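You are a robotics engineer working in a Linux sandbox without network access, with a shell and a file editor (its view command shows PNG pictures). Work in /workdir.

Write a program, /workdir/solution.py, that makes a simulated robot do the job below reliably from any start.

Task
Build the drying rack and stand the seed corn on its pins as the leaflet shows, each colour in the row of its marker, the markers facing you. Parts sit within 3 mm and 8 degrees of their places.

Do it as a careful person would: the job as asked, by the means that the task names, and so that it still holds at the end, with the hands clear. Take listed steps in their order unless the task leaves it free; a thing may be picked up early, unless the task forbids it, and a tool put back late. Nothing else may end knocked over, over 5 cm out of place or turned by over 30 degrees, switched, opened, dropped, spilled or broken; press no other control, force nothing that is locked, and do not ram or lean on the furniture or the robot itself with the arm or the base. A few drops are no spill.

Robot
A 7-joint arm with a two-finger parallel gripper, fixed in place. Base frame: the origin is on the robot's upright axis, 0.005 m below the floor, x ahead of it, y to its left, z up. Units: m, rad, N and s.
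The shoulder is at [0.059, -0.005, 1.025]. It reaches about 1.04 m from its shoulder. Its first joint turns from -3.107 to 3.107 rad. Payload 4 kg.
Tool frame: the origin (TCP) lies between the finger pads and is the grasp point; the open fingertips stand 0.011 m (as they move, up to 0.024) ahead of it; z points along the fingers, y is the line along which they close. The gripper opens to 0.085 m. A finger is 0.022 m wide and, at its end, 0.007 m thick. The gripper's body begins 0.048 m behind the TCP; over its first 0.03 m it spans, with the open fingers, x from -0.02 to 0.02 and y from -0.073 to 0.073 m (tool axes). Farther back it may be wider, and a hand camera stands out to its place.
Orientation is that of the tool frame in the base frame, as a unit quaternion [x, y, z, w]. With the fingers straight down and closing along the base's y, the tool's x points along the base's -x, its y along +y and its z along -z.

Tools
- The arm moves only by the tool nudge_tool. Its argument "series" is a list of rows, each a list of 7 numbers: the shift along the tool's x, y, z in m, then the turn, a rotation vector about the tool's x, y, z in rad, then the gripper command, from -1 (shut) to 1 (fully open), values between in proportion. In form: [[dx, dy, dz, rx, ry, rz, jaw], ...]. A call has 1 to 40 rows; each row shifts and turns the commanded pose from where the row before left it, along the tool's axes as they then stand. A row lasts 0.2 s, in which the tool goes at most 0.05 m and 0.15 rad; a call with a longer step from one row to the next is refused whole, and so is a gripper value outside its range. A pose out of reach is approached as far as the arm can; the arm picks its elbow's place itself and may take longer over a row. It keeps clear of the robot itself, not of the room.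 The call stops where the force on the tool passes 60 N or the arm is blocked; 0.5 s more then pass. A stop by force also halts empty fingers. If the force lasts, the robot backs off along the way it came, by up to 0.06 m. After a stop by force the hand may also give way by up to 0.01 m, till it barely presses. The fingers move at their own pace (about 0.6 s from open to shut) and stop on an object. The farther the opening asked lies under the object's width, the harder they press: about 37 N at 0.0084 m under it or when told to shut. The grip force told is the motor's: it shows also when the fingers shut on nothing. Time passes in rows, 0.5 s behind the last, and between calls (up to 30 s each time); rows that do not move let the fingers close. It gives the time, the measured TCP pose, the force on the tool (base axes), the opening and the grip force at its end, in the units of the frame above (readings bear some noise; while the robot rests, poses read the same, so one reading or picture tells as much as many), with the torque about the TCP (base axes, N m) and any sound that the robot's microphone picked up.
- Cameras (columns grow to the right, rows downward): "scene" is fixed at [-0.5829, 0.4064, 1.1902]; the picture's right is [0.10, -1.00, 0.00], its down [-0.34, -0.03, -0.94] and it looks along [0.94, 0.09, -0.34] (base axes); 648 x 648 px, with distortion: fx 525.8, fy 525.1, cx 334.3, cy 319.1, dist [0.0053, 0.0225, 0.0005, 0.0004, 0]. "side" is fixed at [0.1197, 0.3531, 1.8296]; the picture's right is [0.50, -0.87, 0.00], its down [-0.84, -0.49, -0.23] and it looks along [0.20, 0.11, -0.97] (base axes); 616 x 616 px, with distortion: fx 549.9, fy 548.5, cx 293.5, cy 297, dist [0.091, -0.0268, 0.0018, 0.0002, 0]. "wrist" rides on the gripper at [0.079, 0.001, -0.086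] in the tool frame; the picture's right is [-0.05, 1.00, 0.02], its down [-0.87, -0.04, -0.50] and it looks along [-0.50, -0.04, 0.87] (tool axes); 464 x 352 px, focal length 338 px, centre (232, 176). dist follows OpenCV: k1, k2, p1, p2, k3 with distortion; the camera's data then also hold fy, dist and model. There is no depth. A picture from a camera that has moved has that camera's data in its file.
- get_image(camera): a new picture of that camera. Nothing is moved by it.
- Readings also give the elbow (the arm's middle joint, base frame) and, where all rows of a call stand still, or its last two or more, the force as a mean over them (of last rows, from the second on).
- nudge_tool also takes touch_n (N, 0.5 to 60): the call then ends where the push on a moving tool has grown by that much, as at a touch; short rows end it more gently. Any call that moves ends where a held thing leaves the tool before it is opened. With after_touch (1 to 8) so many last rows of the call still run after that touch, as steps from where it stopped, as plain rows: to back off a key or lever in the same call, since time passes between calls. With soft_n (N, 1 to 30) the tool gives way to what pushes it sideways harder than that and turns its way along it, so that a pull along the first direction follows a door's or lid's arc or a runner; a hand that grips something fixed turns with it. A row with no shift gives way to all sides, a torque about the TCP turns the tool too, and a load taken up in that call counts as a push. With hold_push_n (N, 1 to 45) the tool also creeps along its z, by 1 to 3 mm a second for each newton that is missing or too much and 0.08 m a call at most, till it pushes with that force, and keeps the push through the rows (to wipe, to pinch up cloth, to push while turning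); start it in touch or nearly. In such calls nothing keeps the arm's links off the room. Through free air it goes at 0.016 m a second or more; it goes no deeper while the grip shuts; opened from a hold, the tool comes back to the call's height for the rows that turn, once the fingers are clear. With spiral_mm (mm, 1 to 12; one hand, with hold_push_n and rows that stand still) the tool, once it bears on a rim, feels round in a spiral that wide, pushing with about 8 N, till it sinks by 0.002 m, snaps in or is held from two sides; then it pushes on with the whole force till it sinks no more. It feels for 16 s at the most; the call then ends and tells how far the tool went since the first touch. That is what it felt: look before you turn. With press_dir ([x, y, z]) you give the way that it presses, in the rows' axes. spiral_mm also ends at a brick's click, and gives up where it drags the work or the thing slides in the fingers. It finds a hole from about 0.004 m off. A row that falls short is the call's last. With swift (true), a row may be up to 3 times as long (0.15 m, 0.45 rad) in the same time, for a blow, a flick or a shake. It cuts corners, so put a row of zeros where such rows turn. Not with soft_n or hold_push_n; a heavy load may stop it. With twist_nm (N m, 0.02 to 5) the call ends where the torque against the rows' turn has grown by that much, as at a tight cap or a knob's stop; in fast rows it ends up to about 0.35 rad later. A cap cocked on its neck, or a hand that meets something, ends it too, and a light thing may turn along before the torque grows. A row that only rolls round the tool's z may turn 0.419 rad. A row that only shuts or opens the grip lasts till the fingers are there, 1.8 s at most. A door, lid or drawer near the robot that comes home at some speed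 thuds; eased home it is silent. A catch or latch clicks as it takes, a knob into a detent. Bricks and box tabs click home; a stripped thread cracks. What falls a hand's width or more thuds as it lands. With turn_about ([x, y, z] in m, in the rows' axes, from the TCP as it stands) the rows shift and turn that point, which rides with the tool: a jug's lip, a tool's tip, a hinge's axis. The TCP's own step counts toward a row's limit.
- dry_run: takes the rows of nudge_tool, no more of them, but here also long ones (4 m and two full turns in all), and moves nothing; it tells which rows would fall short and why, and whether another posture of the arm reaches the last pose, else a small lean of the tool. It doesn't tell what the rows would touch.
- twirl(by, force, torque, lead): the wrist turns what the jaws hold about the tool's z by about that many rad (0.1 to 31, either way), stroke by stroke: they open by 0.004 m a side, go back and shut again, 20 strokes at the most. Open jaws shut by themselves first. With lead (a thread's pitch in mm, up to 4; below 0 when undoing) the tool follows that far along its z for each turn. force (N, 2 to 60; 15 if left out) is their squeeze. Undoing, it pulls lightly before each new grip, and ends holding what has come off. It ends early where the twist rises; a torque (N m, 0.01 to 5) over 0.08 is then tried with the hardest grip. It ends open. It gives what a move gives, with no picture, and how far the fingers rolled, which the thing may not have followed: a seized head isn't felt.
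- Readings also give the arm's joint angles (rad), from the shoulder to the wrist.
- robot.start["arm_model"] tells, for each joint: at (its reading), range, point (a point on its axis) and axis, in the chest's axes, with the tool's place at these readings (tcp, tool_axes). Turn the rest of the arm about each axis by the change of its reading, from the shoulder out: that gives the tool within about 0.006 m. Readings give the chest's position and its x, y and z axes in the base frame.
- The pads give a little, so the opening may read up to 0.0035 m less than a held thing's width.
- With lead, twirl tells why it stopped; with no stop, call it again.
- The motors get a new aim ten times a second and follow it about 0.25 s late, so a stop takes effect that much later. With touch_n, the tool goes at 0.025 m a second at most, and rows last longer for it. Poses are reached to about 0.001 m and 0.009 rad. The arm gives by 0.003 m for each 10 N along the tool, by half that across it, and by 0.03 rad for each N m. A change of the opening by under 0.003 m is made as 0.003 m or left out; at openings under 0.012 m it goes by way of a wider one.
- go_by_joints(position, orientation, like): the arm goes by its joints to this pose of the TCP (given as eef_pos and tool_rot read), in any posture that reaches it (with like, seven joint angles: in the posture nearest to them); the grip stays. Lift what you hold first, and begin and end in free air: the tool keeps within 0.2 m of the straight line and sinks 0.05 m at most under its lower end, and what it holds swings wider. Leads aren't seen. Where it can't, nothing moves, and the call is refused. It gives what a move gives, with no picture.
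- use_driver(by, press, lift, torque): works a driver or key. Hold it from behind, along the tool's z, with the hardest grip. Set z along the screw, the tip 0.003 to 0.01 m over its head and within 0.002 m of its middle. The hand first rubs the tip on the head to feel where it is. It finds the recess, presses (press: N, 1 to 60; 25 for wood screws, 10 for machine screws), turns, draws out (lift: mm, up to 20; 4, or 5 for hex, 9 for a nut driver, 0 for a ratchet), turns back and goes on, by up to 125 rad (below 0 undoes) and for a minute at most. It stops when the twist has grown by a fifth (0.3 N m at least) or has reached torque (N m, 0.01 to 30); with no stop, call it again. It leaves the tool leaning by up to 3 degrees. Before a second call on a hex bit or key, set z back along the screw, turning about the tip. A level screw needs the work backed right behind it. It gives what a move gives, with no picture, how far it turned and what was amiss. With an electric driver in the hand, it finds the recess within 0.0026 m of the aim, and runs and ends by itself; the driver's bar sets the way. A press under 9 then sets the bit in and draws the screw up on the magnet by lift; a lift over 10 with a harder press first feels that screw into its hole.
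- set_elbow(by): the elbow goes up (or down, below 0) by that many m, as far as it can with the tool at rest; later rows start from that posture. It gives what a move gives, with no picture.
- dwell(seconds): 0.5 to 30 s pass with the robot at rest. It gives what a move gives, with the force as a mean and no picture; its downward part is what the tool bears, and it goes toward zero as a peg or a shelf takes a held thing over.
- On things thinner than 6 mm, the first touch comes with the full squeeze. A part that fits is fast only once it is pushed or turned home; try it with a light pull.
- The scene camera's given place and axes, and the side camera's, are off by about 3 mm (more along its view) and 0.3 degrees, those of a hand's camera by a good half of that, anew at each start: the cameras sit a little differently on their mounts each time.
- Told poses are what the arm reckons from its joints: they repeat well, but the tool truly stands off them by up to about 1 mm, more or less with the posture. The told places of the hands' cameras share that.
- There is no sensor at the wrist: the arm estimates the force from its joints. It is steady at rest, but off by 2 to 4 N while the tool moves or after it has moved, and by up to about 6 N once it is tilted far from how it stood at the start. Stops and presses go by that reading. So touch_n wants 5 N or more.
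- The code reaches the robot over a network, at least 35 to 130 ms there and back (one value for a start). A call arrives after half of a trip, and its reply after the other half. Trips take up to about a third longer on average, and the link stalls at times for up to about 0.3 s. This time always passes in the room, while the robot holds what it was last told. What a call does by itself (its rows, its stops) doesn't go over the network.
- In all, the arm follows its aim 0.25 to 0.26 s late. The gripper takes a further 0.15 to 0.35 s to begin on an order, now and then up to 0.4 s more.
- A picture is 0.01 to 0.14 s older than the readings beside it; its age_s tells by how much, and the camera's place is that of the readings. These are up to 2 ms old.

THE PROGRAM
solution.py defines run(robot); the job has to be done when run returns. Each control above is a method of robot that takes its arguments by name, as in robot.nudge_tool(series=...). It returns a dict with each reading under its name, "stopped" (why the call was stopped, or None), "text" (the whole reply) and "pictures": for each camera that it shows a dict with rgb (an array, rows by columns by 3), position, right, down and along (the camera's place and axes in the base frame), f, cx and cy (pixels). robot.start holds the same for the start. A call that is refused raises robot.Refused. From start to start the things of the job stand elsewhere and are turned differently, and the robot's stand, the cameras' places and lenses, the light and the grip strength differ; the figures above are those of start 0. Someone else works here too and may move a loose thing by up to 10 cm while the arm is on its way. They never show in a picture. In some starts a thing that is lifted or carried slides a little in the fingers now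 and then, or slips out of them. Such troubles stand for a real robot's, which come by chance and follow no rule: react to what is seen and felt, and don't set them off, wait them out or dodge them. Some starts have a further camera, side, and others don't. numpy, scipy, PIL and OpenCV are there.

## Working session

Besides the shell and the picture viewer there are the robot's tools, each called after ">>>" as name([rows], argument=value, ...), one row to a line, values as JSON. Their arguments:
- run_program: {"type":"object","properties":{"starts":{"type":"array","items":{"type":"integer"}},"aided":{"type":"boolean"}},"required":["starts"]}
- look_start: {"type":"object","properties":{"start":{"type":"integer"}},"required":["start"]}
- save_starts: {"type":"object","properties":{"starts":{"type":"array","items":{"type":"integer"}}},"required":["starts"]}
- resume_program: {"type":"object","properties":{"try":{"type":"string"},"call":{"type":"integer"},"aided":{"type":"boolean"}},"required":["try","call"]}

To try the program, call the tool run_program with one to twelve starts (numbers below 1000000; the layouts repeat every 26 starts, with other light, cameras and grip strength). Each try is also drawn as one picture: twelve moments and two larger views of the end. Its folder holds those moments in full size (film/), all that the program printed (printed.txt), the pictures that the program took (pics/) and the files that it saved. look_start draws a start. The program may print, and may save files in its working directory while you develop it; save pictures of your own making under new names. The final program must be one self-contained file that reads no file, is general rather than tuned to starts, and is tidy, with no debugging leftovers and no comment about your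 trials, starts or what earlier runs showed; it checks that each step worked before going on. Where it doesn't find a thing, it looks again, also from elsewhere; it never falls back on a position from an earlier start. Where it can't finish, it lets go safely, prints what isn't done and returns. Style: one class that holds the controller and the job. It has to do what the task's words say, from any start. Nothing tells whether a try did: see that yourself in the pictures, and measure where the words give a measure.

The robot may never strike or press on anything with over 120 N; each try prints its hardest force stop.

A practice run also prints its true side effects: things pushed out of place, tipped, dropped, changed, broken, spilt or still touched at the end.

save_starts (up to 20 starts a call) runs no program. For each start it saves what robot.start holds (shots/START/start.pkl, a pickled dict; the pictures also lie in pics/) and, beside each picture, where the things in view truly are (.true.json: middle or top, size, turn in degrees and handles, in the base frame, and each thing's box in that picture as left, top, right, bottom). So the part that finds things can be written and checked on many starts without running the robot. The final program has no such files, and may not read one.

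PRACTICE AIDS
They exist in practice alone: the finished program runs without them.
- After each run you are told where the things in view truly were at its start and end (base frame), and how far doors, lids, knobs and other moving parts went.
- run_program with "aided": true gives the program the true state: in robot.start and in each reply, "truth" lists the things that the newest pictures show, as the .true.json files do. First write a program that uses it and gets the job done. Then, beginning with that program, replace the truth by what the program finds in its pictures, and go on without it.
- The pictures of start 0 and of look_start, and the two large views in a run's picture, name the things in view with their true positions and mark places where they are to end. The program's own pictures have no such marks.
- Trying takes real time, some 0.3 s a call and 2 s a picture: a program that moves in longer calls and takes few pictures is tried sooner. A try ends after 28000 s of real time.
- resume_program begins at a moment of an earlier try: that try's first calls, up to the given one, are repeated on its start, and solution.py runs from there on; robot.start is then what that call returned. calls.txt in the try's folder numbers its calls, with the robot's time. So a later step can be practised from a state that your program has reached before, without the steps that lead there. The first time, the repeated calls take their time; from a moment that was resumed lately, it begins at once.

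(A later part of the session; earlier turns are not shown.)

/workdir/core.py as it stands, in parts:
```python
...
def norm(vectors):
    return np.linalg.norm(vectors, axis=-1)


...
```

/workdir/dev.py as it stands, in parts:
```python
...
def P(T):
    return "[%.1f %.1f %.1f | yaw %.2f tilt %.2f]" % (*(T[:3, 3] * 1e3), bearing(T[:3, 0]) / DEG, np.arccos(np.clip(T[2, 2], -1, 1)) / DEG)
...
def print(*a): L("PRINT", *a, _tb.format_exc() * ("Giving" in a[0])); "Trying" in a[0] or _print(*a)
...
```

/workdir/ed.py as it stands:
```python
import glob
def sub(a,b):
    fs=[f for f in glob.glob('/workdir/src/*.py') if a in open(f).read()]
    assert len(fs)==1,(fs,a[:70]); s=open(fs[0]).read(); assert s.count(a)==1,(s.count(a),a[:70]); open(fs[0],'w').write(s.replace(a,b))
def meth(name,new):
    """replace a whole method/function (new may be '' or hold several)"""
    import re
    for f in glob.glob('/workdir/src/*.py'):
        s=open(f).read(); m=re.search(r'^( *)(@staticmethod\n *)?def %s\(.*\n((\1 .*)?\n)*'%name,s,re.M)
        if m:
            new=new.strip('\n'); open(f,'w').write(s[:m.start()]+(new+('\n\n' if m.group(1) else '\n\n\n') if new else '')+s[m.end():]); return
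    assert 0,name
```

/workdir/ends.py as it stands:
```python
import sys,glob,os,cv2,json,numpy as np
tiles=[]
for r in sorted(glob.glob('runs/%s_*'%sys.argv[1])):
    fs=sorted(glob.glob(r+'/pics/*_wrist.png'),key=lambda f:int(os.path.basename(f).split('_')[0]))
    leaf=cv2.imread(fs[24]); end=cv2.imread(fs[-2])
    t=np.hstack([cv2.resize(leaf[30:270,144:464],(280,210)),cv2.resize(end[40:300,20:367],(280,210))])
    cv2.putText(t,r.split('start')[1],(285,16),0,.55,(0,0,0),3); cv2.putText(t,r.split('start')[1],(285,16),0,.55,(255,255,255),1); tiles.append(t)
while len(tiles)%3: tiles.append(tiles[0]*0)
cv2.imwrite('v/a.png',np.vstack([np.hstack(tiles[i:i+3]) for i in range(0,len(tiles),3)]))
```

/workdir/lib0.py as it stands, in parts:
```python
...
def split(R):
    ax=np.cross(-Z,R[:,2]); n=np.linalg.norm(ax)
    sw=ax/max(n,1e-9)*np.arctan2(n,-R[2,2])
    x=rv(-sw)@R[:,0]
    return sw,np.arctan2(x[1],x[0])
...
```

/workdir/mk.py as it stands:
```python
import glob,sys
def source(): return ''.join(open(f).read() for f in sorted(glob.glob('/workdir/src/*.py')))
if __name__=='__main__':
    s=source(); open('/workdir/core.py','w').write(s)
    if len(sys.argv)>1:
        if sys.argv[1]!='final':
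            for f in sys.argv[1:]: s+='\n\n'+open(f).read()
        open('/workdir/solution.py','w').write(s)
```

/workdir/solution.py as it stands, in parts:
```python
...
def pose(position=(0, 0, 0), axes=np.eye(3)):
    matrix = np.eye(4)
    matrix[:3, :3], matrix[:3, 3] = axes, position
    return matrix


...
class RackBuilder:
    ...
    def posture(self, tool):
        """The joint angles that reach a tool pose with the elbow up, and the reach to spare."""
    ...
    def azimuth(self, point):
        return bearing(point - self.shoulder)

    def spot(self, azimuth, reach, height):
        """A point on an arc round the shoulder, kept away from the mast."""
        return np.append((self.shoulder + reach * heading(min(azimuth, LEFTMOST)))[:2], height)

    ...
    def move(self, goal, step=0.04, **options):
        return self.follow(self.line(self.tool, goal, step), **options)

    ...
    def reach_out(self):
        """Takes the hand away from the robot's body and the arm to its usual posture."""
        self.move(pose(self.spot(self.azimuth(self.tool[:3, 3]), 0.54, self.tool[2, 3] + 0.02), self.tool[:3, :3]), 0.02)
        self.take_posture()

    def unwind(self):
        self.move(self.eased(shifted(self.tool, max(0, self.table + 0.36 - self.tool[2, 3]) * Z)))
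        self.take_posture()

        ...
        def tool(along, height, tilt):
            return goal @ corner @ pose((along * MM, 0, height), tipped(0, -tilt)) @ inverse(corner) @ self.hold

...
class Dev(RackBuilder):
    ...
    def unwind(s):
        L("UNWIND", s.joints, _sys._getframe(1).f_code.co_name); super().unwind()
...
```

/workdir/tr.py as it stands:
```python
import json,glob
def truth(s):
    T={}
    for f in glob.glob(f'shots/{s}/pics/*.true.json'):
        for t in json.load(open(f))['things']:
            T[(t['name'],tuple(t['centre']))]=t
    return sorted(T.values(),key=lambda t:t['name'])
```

```bash
cd /workdir && for r in runs/026_*; do echo $r; grep -v " cal " $r/log.txt | cut -c1-200; done
```

```text
runs/026_start2044
1 0s [ 1.54  0.14 -0.02  1.58  0.    1.42  1.58]
2 2s    >> nudge_tool {} stops so far: 1 / stopped in row 1: the arm was blocked (arm near the robot's body); the commanded pose is now the measured one
3 7s    >> go_by_joints {'position': [0.14227223825250235, 0.4932015037087519, 1.1800000000000002], 'like': [1.4057029118347832, 0.49567591561321833, 0.0, 0.7696931243255346, -0.0, 1.8762236136510404,
3 7s [ 1.4   0.49 -0.01  0.78  0.    1.87  0.  ]
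4 9s    >> nudge_tool {} stops so far: 1
5 10s    >> nudge_tool {} stops so far: 1
7 13s    >> nudge_tool {} stops so far: 1
9 14s    >> nudge_tool {} stops so far: 1
11 20s    >> nudge_tool {} stops so far: 1
12 22s    >> nudge_tool {} stops so far: 1
14 27s    >> nudge_tool {} stops so far: 1
15 28s    >> nudge_tool {} stops so far: 1
17 32s    >> nudge_tool {} stops so far: 1
18 33s    >> nudge_tool {} stops so far: 1
20 37s    >> nudge_tool {} stops so far: 1
22 40s    >> nudge_tool {} stops so far: 1
23 41s    >> nudge_tool {} stops so far: 1
24 41s   f#0 measure_base base v8 0.87 d [0.5 1.2 0.3] [ 0.  -0.  -0.1] TRUE[ 0.5 -0.1  1.3] t0
24 41s real 29 cpu 4
runs/026_start91
1 0s [ 1.33  0.26 -0.07  1.61  0.02  1.27  1.74]
3 8s [ 1.38  0.49  0.    0.77 -0.    1.87  0.  ]
24 47s   f#0 measure_base base v8 0.88 d [ 0.2  0.5 -0.3] [-0. -0. -0.] TRUE[-0.4  0.   0.4] t0
24 47s real 34 cpu 4
runs/026_start95
1 0s [ 1.7   0.16 -0.01  1.53  0.    1.45  1.44]
3 8s [ 1.39  0.49 -0.02  0.77  0.    1.87 -0.  ]
24 45s   f#0 measure_base base v8 0.90 d [ 0.4 -0.5  0.7] [-0.   0.  -0.1] TRUE[ 1.2  0.4 -0.7] t0
24 45s real 32 cpu 4
```

```bash
cd /workdir && cat > e.py <<'EOF'
from ed import *
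sub('''        self.move(pose(self.spot(self.azimuth(self.tool[:3, 3]), 0.54, self.tool[2, 3] + 0.02), self.tool[:3, :3]), 0.02)
''','''        hand = self.tool[:3, 3]
        self.move(pose(self.spot(self.azimuth(hand), 0.54, hand[2] + 0.02), self.tool[:3, :3]), 0.02)
''')
sub('''    def unwind(self):
''','''    def unwind(self):
        """Takes the hand high up and the arm back to its usual posture."""
''')
EOF
python3 e.py; python3 mk.py final && python3 lint.py; wc -l solution.py; rm -rf src_027; cp -r src src_027; cp solution.py solution_027.py; tail -5 solution.py
```

```text
store-only attrs []
ns keys unused set()
1815 lines
1814 solution.py
            print("The rack is built and filled.")


def run(robot):
    RackBuilder(robot).run()
```

>>> run_program(starts=[3008,3009,3010,3011,3012,3013,3014,3015,3016,3017,3018,3019])

```text
start 3008: the program ran to its end; ended at 1082 s after 673 calls; force stops 0; side effects: none; picture: runs/027_start3008/film.png
truly, at the start (base frame, m): drying rack base middle [0.361, 0.517, 0.753], turned 37.0 degrees; stepped side middle [0.165, 0.772, 0.793], turned 123.0 degrees; stepped side middle [0.187, 0.738, 0.793], turned 123.0 degrees; pin rail middle [0.215, 0.711, 0.771], turned -149.0 degrees; red name marker middle [0.589, 0.117, 0.768], turned -143.0 degrees; red corn ear middle [0.518, 0.063, 0.789], turned -80.0 degrees; red corn ear middle [0.566, 0.343, 0.796], turned -102.0 degrees; red corn ear middle [0.666, 0.204, 0.796], turned -165.0 degrees; pin rail middle [0.234, 0.679, 0.771], turned -146.0 degrees; yellow name marker middle [0.494, 0.122, 0.768], turned 75.0 degrees; yellow corn ear middle [0.623, 0.384, 0.796], turned -4.0 degrees; yellow corn ear middle [0.763, 0.28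, 0.789], turned 174.0 degrees; yellow corn ear middle [0.533, 0.165, 0.796], turned 137.0 degrees; pin rail middle [0.256, 0.642, 0.771], turned -149.0 degrees; blue name marker middle [0.461, 0.233, 0.776], turned 21.0 degrees; blue corn ear middle [0.738, 0.333, 0.789], turned 45.0 degrees
truly, at the end (base frame, m): drying rack base middle [0.391, 0.47, 0.753], turned -29.0 degrees; stepped side middle [0.28, 0.53, 0.793], turned -29.0 degrees; stepped side middle [0.501, 0.409, 0.793], turned -29.0 degrees; pin rail middle [0.417, 0.517, 0.84], turned 151.0 degrees; red name marker middle [0.286, 0.465, 0.817], turned 151.0 degrees; red corn ear middle [0.338, 0.437, 0.838], turned 56.0 degrees; red corn ear middle [0.443, 0.379, 0.838], turned -12.0 degrees; red corn ear middle [0.391, 0.407, 0.838], turned -178.0 degrees; pin rail middle [0.391, 0.47, 0.817], turned 151.0 degrees; yellow name marker middle [0.313, 0.512, 0.839], turned -29.0 degrees; yellow corn ear middle [0.416, 0.455, 0.86], turned 102.0 degrees; yellow corn ear middle [0.47, 0.426, 0.86], turned -137.0 degrees; yellow corn ear middle [0.364, 0.484, 0.86], turned -162.0 degrees; pin rail middle [0.365, 0.422, 0.795], turned 151.0 degrees; blue name marker middle [0.339, 0.56, 0.862], turned -28.0 degrees; blue corn ear middle [0.496, 0.474, 0.882], turned 16.0 degrees
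The rack is built and filled.

start 3009: the program ran to its end; ended at 1207 s after 689 calls; force stops 0; side effects: none; picture: runs/027_start3009/film.png
truly, at the start (base frame, m): drying rack base middle [0.515, 0.283, 0.743], turned -72.0 degrees; stepped side middle [0.26, 0.613, 0.785], turned 117.0 degrees; stepped side middle [0.279, 0.576, 0.785], turned 117.0 degrees; pin rail middle [0.299, 0.537, 0.761], turned -153.0 degrees; blue name marker middle [0.449, 0.09, 0.743], turned -139.0 degrees; blue corn ear middle [0.735, 0.075, 0.788], turned -71.0 degrees; blue corn ear middle [0.715, -0.136, 0.749], turned 28.0 degrees; blue corn ear middle [0.535, 0.057, 0.788], turned 132.0 degrees; pin rail middle [0.317, 0.508, 0.761], turned -153.0 degrees; yellow name marker middle [0.564, -0.154, 0.759], turned 113.0 degrees; yellow corn ear middle [0.721, 0.189, 0.78], turned 61.0 degrees; yellow corn ear middle [0.686, 0.043, 0.788], turned -87.0 degrees; yellow corn ear middle [0.812, 0.025, 0.78], turned -150.0 degrees; pin rail middle [0.336, 0.463, 0.761], turned -153.0 degrees; red name marker middle [0.62, -0.096, 0.767], turned 35.0 degrees; red corn ear middle [0.575, -0.039, 0.788], turned -120.0 degrees
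truly, at the end (base frame, m): drying rack base middle [0.515, 0.283, 0.743], turned -73.0 degrees; stepped side middle [0.475, 0.407, 0.785], turned -73.0 degrees; stepped side middle [0.554, 0.158, 0.785], turned -73.0 degrees; pin rail middle [0.568, 0.299, 0.833], turned 108.0 degrees; blue name marker middle [0.433, 0.354, 0.809], turned 107.0 degrees; blue corn ear middle [0.47, 0.236, 0.83], turned -72.0 degrees; blue corn ear middle [0.488, 0.177, 0.83], turned 113.0 degrees; blue corn ear middle [0.453, 0.295, 0.83], turned 179.0 degrees; pin rail middle [0.515, 0.282, 0.81], turned 108.0 degrees; yellow name marker middle [0.487, 0.371, 0.832], turned -72.0 degrees; yellow corn ear middle [0.524, 0.253, 0.854], turned 62.0 degrees; yellow corn ear middle [0.505, 0.312, 0.854], turned -86.0 degrees; yellow corn ear middle [0.543, 0.193, 0.854], turned -103.0 degrees; pin rail middle [0.461, 0.266, 0.787], turned 107.0 degrees; red name marker middle [0.541, 0.387, 0.856], turned -72.0 degrees; red corn ear middle [0.559, 0.33, 0.877], turned 76.0 degrees
Trying again: the rail slipped out of the fingers.
The rack is built and filled.

start 3010: the program ran to its end; ended at 1132 s after 674 calls; force stops 0; side effects: none; picture: runs/027_start3010/film.png
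truly, at the start (base frame, m): drying rack base middle [0.254, 0.535, 0.755], turned -58.0 degrees; stepped side middle [-0.084, 0.717, 0.795], turned 156.0 degrees; stepped side middle [-0.048, 0.7, 0.795], turned 156.0 degrees; pin rail middle [-0.015, 0.687, 0.772], turned -114.0 degrees; red name marker middle [0.437, 0.126, 0.77], turned 85.0 degrees; red corn ear middle [0.491, 0.181, 0.79], turned -67.0 degrees; red corn ear middle [0.414, 0.38, 0.798], turned 149.0 degrees; red corn ear middle [0.371, 0.167, 0.79], turned -113.0 degrees; pin rail middle [0.027, 0.667, 0.772], turned -114.0 degrees; yellow name marker middle [0.399, 0.252, 0.777], turned -148.0 degrees; yellow corn ear middle [0.454, 0.427, 0.798], turned 48.0 degrees; yellow corn ear middle [0.46, 0.341, 0.798], turned -72.0 degrees; yellow corn ear middle [0.495, 0.253, 0.798], turned 34.0 degrees; pin rail middle [0.073, 0.659, 0.772], turned -116.0 degrees; blue name marker middle [0.295, 0.244, 0.77], turned -37.0 degrees; blue corn ear middle [0.527, 0.463, 0.79], turned 62.0 degrees
truly, at the end (base frame, m): drying rack base middle [0.254, 0.539, 0.755], turned -18.0 degrees; stepped side middle [0.134, 0.577, 0.795], turned -18.0 degrees; stepped side middle [0.374, 0.501, 0.795], turned -18.0 degrees; pin rail middle [0.27, 0.591, 0.841], turned 162.0 degrees; red name marker middle [0.152, 0.515, 0.818], turned -18.0 degrees; red corn ear middle [0.209, 0.497, 0.839], turned -4.0 degrees; red corn ear middle [0.266, 0.479, 0.839], turned -103.0 degrees; red corn ear middle [0.322, 0.461, 0.839], turned -123.0 degrees; pin rail middle [0.254, 0.539, 0.819], turned 162.0 degrees; yellow name marker middle [0.169, 0.566, 0.841], turned 162.0 degrees; yellow corn ear middle [0.339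, 0.512, 0.861], turned 162.0 degrees; yellow corn ear middle [0.283, 0.53, 0.861], turned 48.0 degrees; yellow corn ear middle [0.226, 0.548, 0.861], turned 82.0 degrees; pin rail middle [0.238, 0.488, 0.796], turned 162.0 degrees; blue name marker middle [0.186, 0.617, 0.863], turned 162.0 degrees; blue corn ear middle [0.298, 0.582, 0.883], turned 62.0 degrees
Trying again: the side slipped out of the fingers.
The rack is built and filled.

start 3011: the program ran to its end; ended at 1039 s after 638 calls; force stops 0; side effects: none; picture: runs/027_start3011/film.png
truly, at the start (base frame, m): drying rack base middle [0.591, 0.226, 0.747], turned -174.0 degrees; stepped side middle [0.546, 0.606, 0.788], turned 96.0 degrees; stepped side middle [0.551, 0.565, 0.788], turned 96.0 degrees; pin rail middle [0.555, 0.523, 0.765], turned -174.0 degrees; blue name marker middle [0.517, 0.022, 0.763], turned -3.0 degrees; blue corn ear middle [0.831, -0.028, 0.783], turned -154.0 degrees; blue corn ear middle [0.501, -0.205, 0.783], turned 134.0 degrees; blue corn ear middle [0.505, -0.033, 0.791], turned 138.0 degrees; pin rail middle [0.553, 0.484, 0.765], turned -170.0 degrees; yellow name marker middle [0.583, -0.072, 0.77], turned -74.0 degrees; yellow corn ear middle [0.737, 0.025, 0.791], turned -138.0 degrees; yellow corn ear middle [0.564, -0.12, 0.791], turned -89.0 degrees; yellow corn ear middle [0.625, -0.158, 0.791], turned -94.0 degrees; pin rail middle [0.601, 0.424, 0.765], turned 179.0 degrees; red name marker middle [0.48, -0.108, 0.763], turned -111.0 degrees; red corn ear middle [0.566, -0.201, 0.783], turned -163.0 degrees
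truly, at the end (base frame, m): drying rack base middle [0.588, 0.223, 0.747], turned 110.0 degrees; stepped side middle [0.544, 0.343, 0.788], turned -70.0 degrees; stepped side middle [0.633, 0.102, 0.788], turned -70.0 degrees; pin rail middle [0.64, 0.241, 0.835], turned 110.0 degrees; blue name marker middle [0.506, 0.289, 0.812], turned -70.0 degrees; blue corn ear middle [0.568, 0.117, 0.833], turned -82.0 degrees; blue corn ear middle [0.526, 0.232, 0.833], turned -169.0 degrees; blue corn ear middle [0.547, 0.174, 0.833], turned -165.0 degrees; pin rail middle [0.588, 0.223, 0.812], turned 110.0 degrees; yellow name marker middle [0.557, 0.308, 0.835], turned 110.0 degrees; yellow corn ear middle [0.619, 0.138, 0.855], turned -31.0 degrees; yellow corn ear middle [0.598, 0.194, 0.855], turned -46.0 degrees; yellow corn ear middle [0.577, 0.252, 0.855], turned -37.0 degrees; pin rail middle [0.537, 0.203, 0.79], turned 110.0 degrees; red name marker middle [0.609, 0.327, 0.857], turned 111.0 degrees; red corn ear middle [0.63, 0.269, 0.878], turned -59.0 degrees
The rack is built and filled.

start 3012: the program ran to its end; ended at 1099 s after 671 calls; force stops 0; side effects: none; picture: runs/027_start3012/film.png
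truly, at the start (base frame, m): drying rack base middle [0.496, 0.287, 0.751], turned -63.0 degrees; stepped side middle [0.306, 0.634, 0.792], turned 129.0 degrees; stepped side middle [0.332, 0.602, 0.792], turned 129.0 degrees; pin rail middle [0.363, 0.563, 0.769], turned -143.0 degrees; red name marker middle [0.536, -0.041, 0.767], turned 17.0 degrees; red corn ear middle [0.79, 0.026, 0.796], turned 32.0 degrees; red corn ear middle [0.65, 0.149, 0.796], turned -3.0 degrees; red corn ear middle [0.591, -0.04, 0.796], turned -17.0 degrees; pin rail middle [0.398, 0.535, 0.769], turned -140.0 degrees; yellow name marker middle [0.565, -0.104, 0.767], turned -51.0 degrees; yellow corn ear middle [0.673, 0.278, 0.788], turned 152.0 degrees; yellow corn ear middle [0.677, 0.091, 0.796], turned 125.0 degrees; yellow corn ear middle [0.683, 0.008, 0.796], turned 74.0 degrees; pin rail middle [0.419, 0.505, 0.769], turned -142.0 degrees; blue name marker middle [0.584, 0.102, 0.774], turned -148.0 degrees; blue corn ear middle [0.767, 0.092, 0.796], turned -132.0 degrees
truly, at the end (base frame, m): drying rack base middle [0.495, 0.287, 0.751], turned -63.0 degrees; stepped side middle [0.554, 0.17, 0.792], turned -63.0 degrees; stepped side middle [0.436, 0.404, 0.792], turned -63.0 degrees; pin rail middle [0.445, 0.262, 0.794], turned 117.0 degrees; red name marker middle [0.404, 0.346, 0.817], turned -63.0 degrees; red corn ear middle [0.487, 0.178, 0.838], turned 100.0 degrees; red corn ear middle [0.431, 0.29, 0.838], turned 50.0 degrees; red corn ear middle [0.459, 0.234, 0.838], turned -25.0 degrees; pin rail middle [0.546, 0.313, 0.841], turned 117.0 degrees; yellow name marker middle [0.454, 0.371, 0.84], turned -64.0 degrees; yellow corn ear middle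 [0.537, 0.204, 0.862], turned 131.0 degrees; yellow corn ear middle [0.481, 0.316, 0.862], turned 179.0 degrees; yellow corn ear middle [0.509, 0.26, 0.862], turned -156.0 degrees; pin rail middle [0.495, 0.288, 0.818], turned 117.0 degrees; blue name marker middle [0.504, 0.396, 0.864], turned 117.0 degrees; blue corn ear middle [0.587, 0.23, 0.885], turned -32.0 degrees
The rack is built and filled.

start 3013: the program ran to its end; ended at 1272 s after 751 calls; force stops 0; side effects: none; picture: runs/027_start3013/film.png
truly, at the start (base frame, m): drying rack base middle [0.253, 0.554, 0.741], turned -120.0 degrees; stepped side middle [-0.043, 0.739, 0.782], turned 142.0 degrees; stepped side middle [-0.011, 0.713, 0.782], turned 142.0 degrees; pin rail middle [0.021, 0.693, 0.759], turned -126.0 degrees; blue name marker middle [0.352, 0.3, 0.757], turned -127.0 degrees; blue corn ear middle [0.604, 0.484, 0.778], turned -21.0 degrees; blue corn ear middle [0.637, 0.354, 0.785], turned 174.0 degrees; blue corn ear middle [0.446, 0.374, 0.785], turned 129.0 degrees; pin rail middle [0.056, 0.67, 0.759], turned -129.0 degrees; yellow name marker middle [0.445, 0.273, 0.765], turned -119.0 degrees; yellow corn ear middle [0.536, 0.461, 0.785], turned -46.0 degrees; yellow corn ear middle [0.664, 0.442, 0.778], turned 93.0 degrees; yellow corn ear middle [0.538, 0.329, 0.785], turned -5.0 degrees; pin rail middle [0.088, 0.643, 0.759], turned -126.0 degrees; red name marker middle [0.587, 0.26, 0.757], turned -17.0 degrees; red corn ear middle [0.427, 0.203, 0.778], turned 154.0 degrees
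truly, at the end (base frame, m): drying rack base middle [0.261, 0.513, 0.741], turned 160.0 degrees; stepped side middle [0.14, 0.556, 0.782], turned -20.0 degrees; stepped side middle [0.382, 0.469, 0.782], turned -20.0 degrees; pin rail middle [0.279, 0.565, 0.83], turned 160.0 degrees; blue name marker middle [0.156, 0.492, 0.806], turned 161.0 degrees; blue corn ear middle [0.327, 0.431, 0.827], turned 38.0 degrees; blue corn ear middle [0.271, 0.45, 0.827], turned -141.0 degrees; blue corn ear middle [0.213, 0.472, 0.827], turned -177.0 degrees; pin rail middle [0.261, 0.512, 0.807], turned 160.0 degrees; yellow name marker middle [0.175, 0.542, 0.829], turned 160.0 degrees; yellow corn ear middle [0.289, 0.502, 0.85], turned -31.0 degrees; yellow corn ear middle [0.347, 0.481, 0.85], turned 117.0 degrees; yellow corn ear middle [0.232, 0.522, 0.85], turned 55.0 degrees; pin rail middle [0.242, 0.461, 0.784], turned 160.0 degrees; red name marker middle [0.193, 0.596, 0.852], turned -20.0 degrees; red corn ear middle [0.308, 0.555, 0.873], turned 147.0 degrees
Trying again: the side slipped out of the fingers.
The rack is built and filled.

start 3014: the program ran to its end; ended at 1007 s after 597 calls; force stops 0; side effects: none; picture: runs/027_start3014/film.png
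truly, at the start (base frame, m): drying rack base middle [0.286, 0.447, 0.751], turned 145.0 degrees; stepped side middle [-0.028, 0.652, 0.792], turned 142.0 degrees; stepped side middle [0.004, 0.627, 0.792], turned 142.0 degrees; pin rail middle [0.038, 0.601, 0.769], turned -128.0 degrees; blue name marker middle [0.428, 0.18, 0.767], turned 141.0 degrees; blue corn ear middle [0.629, 0.401, 0.787], turned -98.0 degrees; blue corn ear middle [0.69, 0.297, 0.787], turned -159.0 degrees; blue corn ear middle [0.471, 0.312, 0.795], turned 77.0 degrees; pin rail middle [0.065, 0.582, 0.769], turned -129.0 degrees; yellow name marker middle [0.649, 0.227, 0.767], turned -42.0 degrees; yellow corn ear middle [0.467, 0.519, 0.787], turned 1.0 degrees; yellow corn ear middle [0.563, 0.186, 0.795], turned 143.0 degrees; yellow corn ear middle [0.586, 0.27, 0.795], turned 40.0 degrees; pin rail middle [0.092, 0.543, 0.769], turned -128.0 degrees; red name marker middle [0.525, 0.133, 0.767], turned 150.0 degrees; red corn ear middle [0.681, 0.378, 0.787], turned 157.0 degrees
truly, at the end (base frame, m): drying rack base middle [0.285, 0.447, 0.751], turned 145.0 degrees; stepped side middle [0.181, 0.521, 0.792], turned -35.0 degrees; stepped side middle [0.389, 0.374, 0.792], turned -35.0 degrees; pin rail middle [0.316, 0.493, 0.839], turned 145.0 degrees; blue name marker middle [0.179, 0.456, 0.816], turned -36.0 degrees; blue corn ear middle [0.277, 0.386, 0.836], turned -4.0 degrees; blue corn ear middle [0.327, 0.351, 0.836], turned -79.0 degrees; blue corn ear middle [0.229, 0.421, 0.836], turned 129.0 degrees; pin rail middle [0.285, 0.448, 0.816], turned -35.0 degrees; yellow name marker middle [0.211, 0.5, 0.838], turned 144.0 degrees; yellow corn ear middle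 [0.36, 0.395, 0.859], turned 38.0 degrees; yellow corn ear middle [0.31, 0.43, 0.859], turned -92.0 degrees; yellow corn ear middle [0.26, 0.465, 0.859], turned 92.0 degrees; pin rail middle [0.253, 0.403, 0.793], turned 145.0 degrees; red name marker middle [0.242, 0.545, 0.861], turned 146.0 degrees; red corn ear middle [0.389, 0.44, 0.882], turned 149.0 degrees
The rack is built and filled.

start 3015: the program ran to its end; ended at 1125 s after 657 calls; force stops 0; side effects: none; picture: runs/027_start3015/film.png
truly, at the start (base frame, m): drying rack base middle [0.364, 0.352, 0.751], turned -49.0 degrees; stepped side middle [0.134, 0.681, 0.792], turned 144.0 degrees; stepped side middle [0.167, 0.657, 0.792], turned 144.0 degrees; pin rail middle [0.208, 0.632, 0.769], turned -125.0 degrees; blue name marker middle [0.366, 0.122, 0.767], turned -167.0 degrees; blue corn ear middle [0.614, 0.193, 0.795], turned 73.0 degrees; blue corn ear middle [0.725, 0.175, 0.788], turned -104.0 degrees; blue corn ear middle [0.485, 0.142, 0.795], turned -139.0 degrees; pin rail middle [0.239, 0.618, 0.769], turned -126.0 degrees; yellow name marker middle [0.669, 0.113, 0.774], turned 1.0 degrees; yellow corn ear middle [0.568, 0.232, 0.795], turned -158.0 degrees; yellow corn ear middle [0.447, 0.004, 0.788], turned -88.0 degrees; yellow corn ear middle [0.608, 0.081, 0.795], turned -56.0 degrees; pin rail middle [0.266, 0.584, 0.769], turned -126.0 degrees; red name marker middle [0.493, -0.06, 0.767], turned -4.0 degrees; red corn ear middle [0.411, 0.058, 0.788], turned -121.0 degrees
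truly, at the end (base frame, m): drying rack base middle [0.364, 0.352, 0.751], turned -49.0 degrees; stepped side middle [0.281, 0.448, 0.792], turned -49.0 degrees; stepped side middle [0.447, 0.255, 0.792], turned -49.0 degrees; pin rail middle [0.406, 0.388, 0.839], turned 131.0 degrees; blue name marker middle [0.264, 0.384, 0.816], turned 130.0 degrees; blue corn ear middle [0.303, 0.339, 0.837], turned 123.0 degrees; blue corn ear middle [0.382, 0.246, 0.837], turned 7.0 degrees; blue corn ear middle [0.343, 0.293, 0.837], turned -103.0 degrees; pin rail middle [0.364, 0.351, 0.816], turned 131.0 degrees; yellow name marker middle [0.304, 0.42, 0.838], turned -49.0 degrees; yellow corn ear middle [0.344, 0.374, 0.859], turned -106.0 degrees; yellow corn ear middle [0.384, 0.328, 0.859], turned -80.0 degrees; yellow corn ear middle [0.423, 0.282, 0.859], turned 101.0 degrees; pin rail middle [0.323, 0.315, 0.794], turned 131.0 degrees; red name marker middle [0.346, 0.456, 0.861], turned -47.0 degrees; red corn ear middle [0.425, 0.365, 0.882], turned -127.0 degrees
The rack is built and filled.

start 3016: the program ran to its end; ended at 1103 s after 689 calls; force stops 0; side effects: none; picture: runs/027_start3016/film.png
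truly, at the start (base frame, m): drying rack base middle [0.312, 0.536, 0.753], turned -129.0 degrees; stepped side middle [0.038, 0.8, 0.795], turned 139.0 degrees; stepped side middle [0.069, 0.773, 0.795], turned 139.0 degrees; pin rail middle [0.104, 0.754, 0.772], turned -136.0 degrees; blue name marker middle [0.438, 0.328, 0.777], turned -72.0 degrees; blue corn ear middle [0.627, 0.378, 0.798], turned -32.0 degrees; blue corn ear middle [0.526, 0.16, 0.79], turned 2.0 degrees; blue corn ear middle [0.445, 0.377, 0.798], turned 4.0 degrees; pin rail middle [0.134, 0.718, 0.772], turned -131.0 degrees; yellow name marker middle [0.507, 0.311, 0.777], turned 17.0 degrees; yellow corn ear middle [0.535, 0.496, 0.79], turned 177.0 degrees; yellow corn ear middle [0.616, 0.21, 0.76], turned 53.0 degrees; yellow corn ear middle [0.49, 0.255, 0.798], turned -11.0 degrees; pin rail middle [0.174, 0.698, 0.772], turned -127.0 degrees; red name marker middle [0.597, 0.306, 0.777], turned 175.0 degrees; red corn ear middle [0.452, 0.204, 0.79], turned -19.0 degrees
truly, at the end (base frame, m): drying rack base middle [0.308, 0.534, 0.753], turned 155.0 degrees; stepped side middle [0.19, 0.589, 0.795], turned -25.0 degrees; stepped side middle [0.426, 0.48, 0.795], turned -25.0 degrees; pin rail middle [0.285, 0.483, 0.797], turned -25.0 degrees; blue name marker middle [0.2, 0.522, 0.819], turned 155.0 degrees; blue corn ear middle [0.313, 0.471, 0.84], turned 101.0 degrees; blue corn ear middle [0.257, 0.497, 0.84], turned 62.0 degrees; blue corn ear middle [0.369, 0.445, 0.84], turned 80.0 degrees; pin rail middle [0.308, 0.534, 0.82], turned -25.0 degrees; yellow name marker middle [0.224, 0.574, 0.842], turned -25.0 degrees; yellow corn ear middle [0.336, 0.521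, 0.863], turned -169.0 degrees; yellow corn ear middle [0.392, 0.496, 0.863], turned 149.0 degrees; yellow corn ear middle [0.28, 0.547, 0.863], turned 49.0 degrees; pin rail middle [0.331, 0.585, 0.843], turned 155.0 degrees; red name marker middle [0.248, 0.624, 0.865], turned -25.0 degrees; red corn ear middle [0.359, 0.573, 0.886], turned 85.0 degrees
The rack is built and filled.

start 3017: the program ran to its end; ended at 1022 s after 608 calls; force stops 0; side effects: none; picture: runs/027_start3017/film.png
truly, at the start (base frame, m): drying rack base middle [0.445, 0.316, 0.757], turned -54.0 degrees; stepped side middle [0.172, 0.605, 0.799], turned 129.0 degrees; stepped side middle [0.199, 0.572, 0.799], turned 129.0 degrees; pin rail middle [0.232, 0.534, 0.775], turned -142.0 degrees; blue name marker middle [0.498, 0.095, 0.781], turned 13.0 degrees; blue corn ear middle [0.815, 0.187, 0.794], turned -165.0 degrees; blue corn ear middle [0.604, 0.013, 0.802], turned -115.0 degrees; blue corn ear middle [0.566, 0.126, 0.802], turned 115.0 degrees; pin rail middle [0.258, 0.495, 0.775], turned 41.0 degrees; yellow name marker middle [0.529, 0.038, 0.781], turned 130.0 degrees; yellow corn ear middle [0.612, 0.361, 0.794], turned -30.0 degrees; yellow corn ear middle [0.693, 0.122, 0.802], turned 6.0 degrees; yellow corn ear middle [0.63, 0.075, 0.802], turned 141.0 degrees; pin rail middle [0.281, 0.463, 0.775], turned -140.0 degrees; red name marker middle [0.8, 0.083, 0.773], turned -66.0 degrees; red corn ear middle [0.583, -0.086, 0.794], turned -171.0 degrees
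truly, at the end (base frame, m): drying rack base middle [0.444, 0.316, 0.757], turned -54.0 degrees; stepped side middle [0.367, 0.422, 0.799], turned -54.0 degrees; stepped side middle [0.521, 0.208, 0.799], turned -54.0 degrees; pin rail middle [0.398, 0.282, 0.801], turned 126.0 degrees; blue name marker middle [0.343, 0.359, 0.823], turned -55.0 degrees; blue corn ear middle [0.453, 0.205, 0.845], turned -109.0 degrees; blue corn ear middle [0.38, 0.308, 0.845], turned -59.0 degrees; blue corn ear middle [0.416, 0.256, 0.845], turned -84.0 degrees; pin rail middle [0.444, 0.315, 0.824], turned -54.0 degrees; yellow name marker middle [0.389, 0.391, 0.847], turned -54.0 degrees; yellow corn ear middle [0.498, 0.238, 0.868], turned 101.0 degrees; yellow corn ear middle [0.462, 0.289, 0.868], turned 137.0 degrees; yellow corn ear middle [0.425, 0.34, 0.868], turned 152.0 degrees; pin rail middle [0.49, 0.348, 0.847], turned 126.0 degrees; red name marker middle [0.435, 0.424, 0.87], turned -54.0 degrees; red corn ear middle [0.508, 0.323, 0.892], turned -174.0 degrees
The rack is built and filled.

start 3018: the program ran to its end; ended at 1167 s after 677 calls; force stops 0; side effects: none; picture: runs/027_start3018/film.png
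truly, at the start (base frame, m): drying rack base middle [0.36, 0.476, 0.758], turned 83.0 degrees; stepped side middle [0.008, 0.715, 0.798], turned 145.0 degrees; stepped side middle [0.043, 0.695, 0.798], turned 145.0 degrees; pin rail middle [0.077, 0.678, 0.776], turned -127.0 degrees; red name marker middle [0.592, 0.22, 0.781], turned 71.0 degrees; red corn ear middle [0.675, 0.349, 0.801], turned 111.0 degrees; red corn ear middle [0.547, 0.399, 0.801], turned 35.0 degrees; red corn ear middle [0.745, 0.429, 0.794], turned -145.0 degrees; pin rail middle [0.115, 0.649, 0.776], turned -125.0 degrees; yellow name marker middle [0.56, 0.165, 0.773], turned -60.0 degrees; yellow corn ear middle [0.62, 0.51, 0.794], turned 58.0 degrees; yellow corn ear middle [0.594, 0.312, 0.801], turned -88.0 degrees; yellow corn ear middle [0.662, 0.258, 0.794], turned 17.0 degrees; pin rail middle [0.144, 0.625, 0.776], turned -125.0 degrees; blue name marker middle [0.453, 0.246, 0.773], turned 12.0 degrees; blue corn ear middle [0.678, 0.535, 0.764], turned -42.0 degrees
truly, at the end (base frame, m): drying rack base middle [0.356, 0.481, 0.758], turned 149.0 degrees; stepped side middle [0.248, 0.547, 0.798], turned -31.0 degrees; stepped side middle [0.465, 0.416, 0.798], turned -31.0 degrees; pin rail middle [0.328, 0.436, 0.8], turned 149.0 degrees; red name marker middle [0.251, 0.483, 0.822], turned -31.0 degrees; red corn ear middle [0.354, 0.42, 0.842], turned 174.0 degrees; red corn ear middle [0.302, 0.451, 0.842], turned 97.0 degrees; red corn ear middle [0.405, 0.389, 0.842], turned -54.0 degrees; pin rail middle [0.356, 0.482, 0.822], turned 149.0 degrees; yellow name marker middle [0.279, 0.529, 0.844], turned 149.0 degrees; yellow corn ear middle [0.434,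 0.435, 0.865], turned 134.0 degrees; yellow corn ear middle [0.33, 0.497, 0.865], turned -26.0 degrees; yellow corn ear middle [0.381, 0.466, 0.865], turned 90.0 degrees; pin rail middle [0.384, 0.528, 0.845], turned 149.0 degrees; blue name marker middle [0.307, 0.575, 0.867], turned 148.0 degrees; blue corn ear middle [0.461, 0.482, 0.887], turned -5.0 degrees
The rack is built and filled.

start 3019: the program ran to its end; ended at 1187 s after 705 calls; force stops 0; side effects: none; picture: runs/027_start3019/film.png
truly, at the start (base frame, m): drying rack base middle [0.418, 0.443, 0.749], turned -53.0 degrees; stepped side middle [0.161, 0.733, 0.791], turned 125.0 degrees; stepped side middle [0.185, 0.699, 0.791], turned 125.0 degrees; pin rail middle [0.216, 0.658, 0.767], turned -142.0 degrees; blue name marker middle [0.423, 0.194, 0.773], turned -41.0 degrees; blue corn ear middle [0.692, 0.312, 0.786], turned -149.0 degrees; blue corn ear middle [0.623, 0.158, 0.794], turned -98.0 degrees; blue corn ear middle [0.464, 0.242, 0.794], turned -147.0 degrees; pin rail middle [0.238, 0.629, 0.767], turned 37.0 degrees; yellow name marker middle [0.429, 0.113, 0.765], turned 109.0 degrees; yellow corn ear middle [0.631, 0.402, 0.786], turned 138.0 degrees; yellow corn ear middle [0.684, 0.118, 0.786], turned 144.0 degrees; yellow corn ear middle [0.701, 0.193, 0.794], turned 119.0 degrees; pin rail middle [0.258, 0.594, 0.767], turned -145.0 degrees; red name marker middle [0.569, 0.037, 0.765], turned -40.0 degrees; red corn ear middle [0.511, 0.149, 0.794], turned -171.0 degrees
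truly, at the end (base frame, m): drying rack base middle [0.418, 0.442, 0.749], turned -53.0 degrees; stepped side middle [0.339, 0.547, 0.791], turned -53.0 degrees; stepped side middle [0.498, 0.337, 0.791], turned -53.0 degrees; pin rail middle [0.464, 0.476, 0.84], turned 127.0 degrees; blue name marker middle [0.316, 0.483, 0.816], turned -53.0 degrees; blue corn ear middle [0.43, 0.334, 0.837], turned -114.0 degrees; blue corn ear middle [0.355, 0.433, 0.837], turned -51.0 degrees; blue corn ear middle [0.392, 0.383, 0.837], turned -131.0 degrees; pin rail middle [0.419, 0.442, 0.816], turned -53.0 degrees; yellow name marker middle [0.363, 0.516, 0.839], turned -53.0 degrees; yellow corn ear middle [0.476, 0.367, 0.861], turned 156.0 degrees; yellow corn ear middle [0.399, 0.467, 0.861], turned 131.0 degrees; yellow corn ear middle [0.437, 0.416, 0.861], turned -105.0 degrees; pin rail middle [0.373, 0.408, 0.793], turned 127.0 degrees; red name marker middle [0.407, 0.551, 0.863], turned -53.0 degrees; red corn ear middle [0.483, 0.451, 0.884], turned 24.0 degrees
Trying again: the red marker slipped out of the fingers.
The rack is built and filled.
```

```bash
cd /workdir && export OMP_NUM_THREADS=1 && cat > m027.py <<'EOF'
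# end truth of run 027 in mm (z-700): base x y z yaw | then kind x y z [yaw]
D={3008:"391 470 53 -29|s 280 530 93 -29|s 501 409 93 -29|r 417 517 140 151|m 286 465 117 151|e 338 437 138|e 443 379 138|e 391 407 138|r 391 470 117 151|m 313 512 139 -29|e 416 455 160|e 470 426 160|e 364 484 160|r 365 422 95 151|m 339 560 162 -28|e 496 474 182",
3009:"515 283 43 -73|s 475 407 85 -73|s 554 158 85 -73|r 568 299 133 108|m 433 354 109 107|e 470 236 130|e 488 177 130|e 453 295 130|r 515 282 110 108|m 487 371 132 -72|e 524 253 154|e 505 312 154|e 543 193 154|r 461 266 87 107|m 541 387 156 -72|e 559 330 177",
3010:"254 539 55 -18|s 134 577 95 -18|s 374 501 95 -18|r 270 591 141 162|m 152 515 118 -18|e 209 497 139|e 266 479 139|e 322 461 139|r 254 539 119 162|m 169 566 141 162|e 339 512 161|e 283 530 161|e 226 548 161|r 238 488 96 162|m 186 617 163 162|e 298 582 183",
3011:"588 223 47 110|s 544 343 88 -70|s 633 102 88 -70|r 640 241 135 110|m 506 289 112 -70|e 568 117 133|e 526 232 133|e 547 174 133|r 588 223 112 110|m 557 308 135 110|e 619 138 155|e 598 194 155|e 577 252 155|r 537 203 90 110|m 609 327 157 111|e 630 269 178",
3012:"495 287 51 -63|s 554 170 92 -63|s 436 404 92 -63|r 445 262 94 117|m 404 346 117 -63|e 487 178 138|e 431 290 138|e 459 234 138|r 546 313 141 117|m 454 371 140 -64|e 537 204 162|e 481 316 162|e 509 260 162|r 495 288 118 117|m 504 396 164 117|e 587 230 185",
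3013:"261 513 41 160|s 140 556 82 -20|s 382 469 82 -20|r 279 565 130 160|m 156 492 106 161|e 327 431 127|e 271 450 127|e 213 472 127|r 261 512 107 160|m 175 542 129 160|e 289 502 150|e 347 481 150|e 232 522 150|r 242 461 84 160|m 193 596 152 -20|e 308 555 173",
3014:"285 447 51 145|s 181 521 92 -35|s 389 374 92 -35|r 316 493 139 145|m 179 456 116 -36|e 277 386 136|e 327 351 136|e 229 421 136|r 285 448 116 -35|m 211 500 138 144|e 360 395 159|e 310 430 159|e 260 465 159|r 253 403 93 145|m 242 545 161 146|e 389 440 182",
3015:"364 352 51 -49|s 281 448 92 -49|s 447 255 92 -49|r 406 388 139 131|m 264 384 116 130|e 303 339 137|e 382 246 137|e 343 293 137|r 364 351 116 131|m 304 420 138 -49|e 344 374 159|e 384 328 159|e 423 282 159|r 323 315 94 131|m 346 456 161 -47|e 425 365 182",
3016:"308 534 53 155|s 190 589 95 -25|s 426 480 95 -25|r 285 483 97 -25|m 200 522 119 155|e 313 471 140|e 257 497 140|e 369 445 140|r 308 534 120 -25|m 224 574 142 -25|e 336 521 163|e 392 496 163|e 280 547 163|r 331 585 143 155|m 248 624 165 -25|e 359 573 186",
3017:"444 316 57 -54|s 367 422 99 -54|s 521 208 99 -54|r 398 282 101 126|m 343 359 123 -55|e 453 205 145|e 380 308 145|e 416 256 145|r 444 315 124 -54|m 389 391 147 -54|e 498 238 168|e 462 289 168|e 425 340 168|r 490 348 147 126|m 435 424 170 -54|e 508 323 192",
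3018:"356 481 58 149|s 248 547 98 -31|s 465 416 98 -31|r 328 436 100 149|m 251 483 122 -31|e 354 420 142|e 302 451 142|e 405 389 142|r 356 482 122 149|m 279 529 144 149|e 434 435 165|e 330 497 165|e 381 466 165|r 384 528 145 149|m 307 575 167 148|e 461 482 187",
3019:"418 442 49 -53|s 339 547 91 -53|s 498 337 91 -53|r 464 476 140 127|m 316 483 116 -53|e 430 334 137|e 355 433 137|e 392 383 137|r 419 442 116 -53|m 363 516 139 -53|e 476 367 161|e 399 467 161|e 437 416 161|r 373 408 93 127|m 407 551 163 -53|e 483 451 184"}
import numpy as np
from tr import truth
for n,t in D.items():
    s=[q for q in truth(n%26) if 'base' in q['name']][0]['size'][0]/.32
    b,*P=[p.split() for p in t.split('|')]; b=np.array(b,float); S=np.array([p[1:3] for p in P[:2]],float); d=S[1]-S[0]; d*=np.sign(d[0]); a=np.arctan2(d[1],d[0])
    R=np.array([[np.cos(a),-np.sin(a),0],[np.sin(a),np.cos(a),0],[0,0,1]]); rows=list(zip((-58,0,58),(34,58,82)))
    G=dict(s=[(x,0,52) for x in(-135,135)],r=[(0,y,z+20) for y,z in rows],m=[(-96,y,z+18+25.5) for y,z in rows],e=[(x,y,z+18+47.5) for y,z in rows for x in(-32,32,96)])
    W={k:0 for k in G}; A=0
    for p in P:
        q=(np.array(p[1:4],float)-b[:3])@R+(0,0,9*s); W[p[0]]=max(W[p[0]],np.linalg.norm(np.array(G[p[0]])*s-q,axis=1).min())
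        if len(p)>4: A=max(A,abs((float(p[4])-b[3]+90)%180-90))
    print(n,{k:round(float(v),1) for k,v in W.items()},'deg',A,'facing %.0f'%(np.degrees(a+np.pi/2-np.arctan2(b[1],b[0]))))
EOF
python3 m027.py; python3 ends.py 027
```

```text
3008 {'s': 0.8, 'r': 0.5, 'm': 1.3, 'e': 1.4} deg 1.0 facing 11
3009 {'s': 1.0, 'r': 1.1, 'm': 1.5, 'e': 1.8} deg 1.0 facing -11
3010 {'s': 0.2, 'r': 1.1, 'm': 1.2, 'e': 1.3} deg 0 facing 8
3011 {'s': 0.9, 'r': 1.2, 'm': 1.4, 'e': 1.9} deg 1.0 facing -1
3012 {'s': 0.8, 'r': 1.0, 'm': 1.8, 'e': 1.3} deg 1.0 facing -3
3013 {'s': 0.5, 'r': 1.0, 'm': 2.0, 'e': 1.7} deg 1.0 facing 7
3014 {'s': 0.7, 'r': 1.4, 'm': 1.5, 'e': 1.7} deg 1.0 facing -3
3015 {'s': 0.9, 'r': 1.6, 'm': 1.2, 'e': 2.2} deg 2.0 facing -3
3016 {'s': 1.1, 'r': 1.0, 'm': 1.5, 'e': 1.4} deg 0 facing 5
3017 {'s': 1.2, 'r': 1.2, 'm': 1.2, 'e': 2.2} deg 1.0 facing 0
3018 {'s': 0.8, 'r': 1.6, 'm': 2.1, 'e': 1.4} deg 1.0 facing 5
3019 {'s': 0.8, 'r': 1.1, 'm': 1.9, 'e': 1.3} deg 0 facing -9
```

View /workdir/v/a.png

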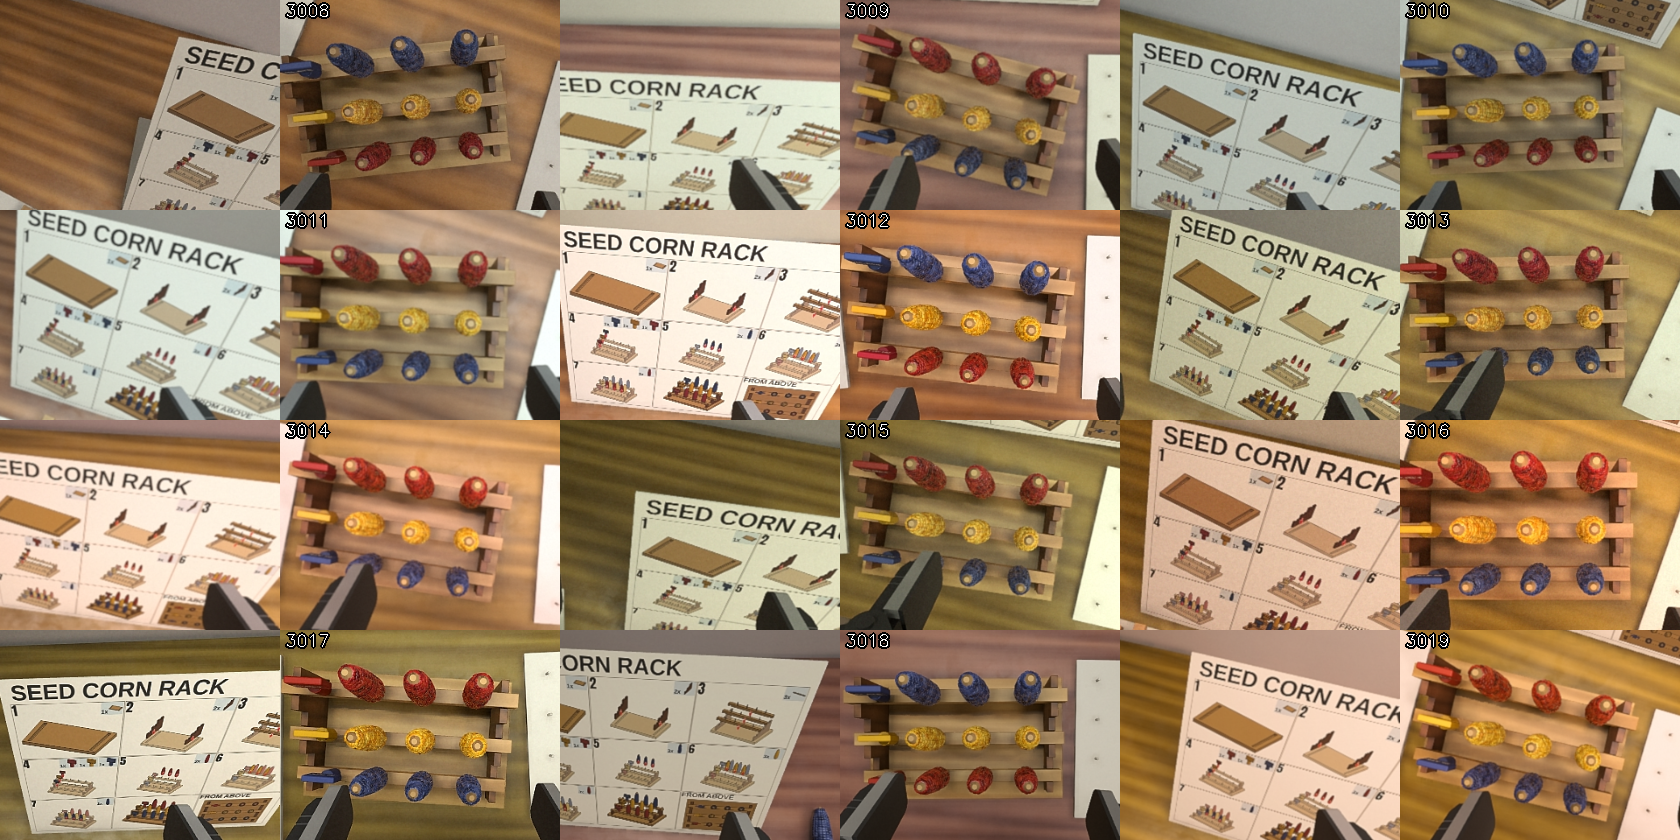

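```bash
cd /workdir && cmp solution.py solution_027.py && echo identical; python3 -m py_compile solution.py && echo compiles; wc -l solution.py; grep -nE "^class |^def |^import |^from " solution.py; echo '--- file access / aids:'; grep -nE "truth|open\(|pickle|imwrite|imread|np\.load|np\.save|\.json" solution.py
```

```text
identical
compiles
1814 solution.py
6:from contextlib import suppress
7:from itertools import chain, islice, permutations, product, repeat
8:from types import SimpleNamespace
10:import cv2
11:import numpy as np
12:from scipy import ndimage
13:from scipy.spatial.transform import Rotation
89:def turn(vector):
93:def turn_of(matrix):
97:def pose(position=(0, 0, 0), axes=np.eye(3)):
103:def inverse(matrix):
107:def shifted(matrix, by):
111:def carry(matrix, points):
115:def norm(vectors):
119:def unit(vectors):
123:def heading(angle):
127:def bearing(vector):
131:def wrap(angle, period=2 * np.pi):
135:def swing_to(direction, start=Z):
141:def tool_axes(yaw, swing=(0, 0, 0)):
146:def tipped(roll, pitch):
151:def way_out(axes, up=Z):
156:def level_axes(tool):
161:def yaw_and_swing(tool):
166:def without(things, others):
170:def corners(boxes):
175:def ring(points):
181:def prism(face, depth):
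187:def rectangle(x, half, z):
191:def lengths(segments):
195:def spread(segments, counts):
204:def soft(value, width):
209:def box_distance(points, boxes):
215:def hidden(points, eye, boxes):
224:def sample(image, pixels, outside=0.0):
233:def finger_tip(opening):
238:class RackBuilder:
1813:def run(robot):
--- file access / aids:
622:        keep = self.in_the_open(points, eye, others)
625:    def in_the_open(self, points, eye, parts):
877:            seen &= self.in_the_open(points, eye, self.neighbours(part, 0.1))
931:            seen = (sample(view.free, pixels) > 0.99) & self.in_the_open(core, view.told[:3, 3], others)
```

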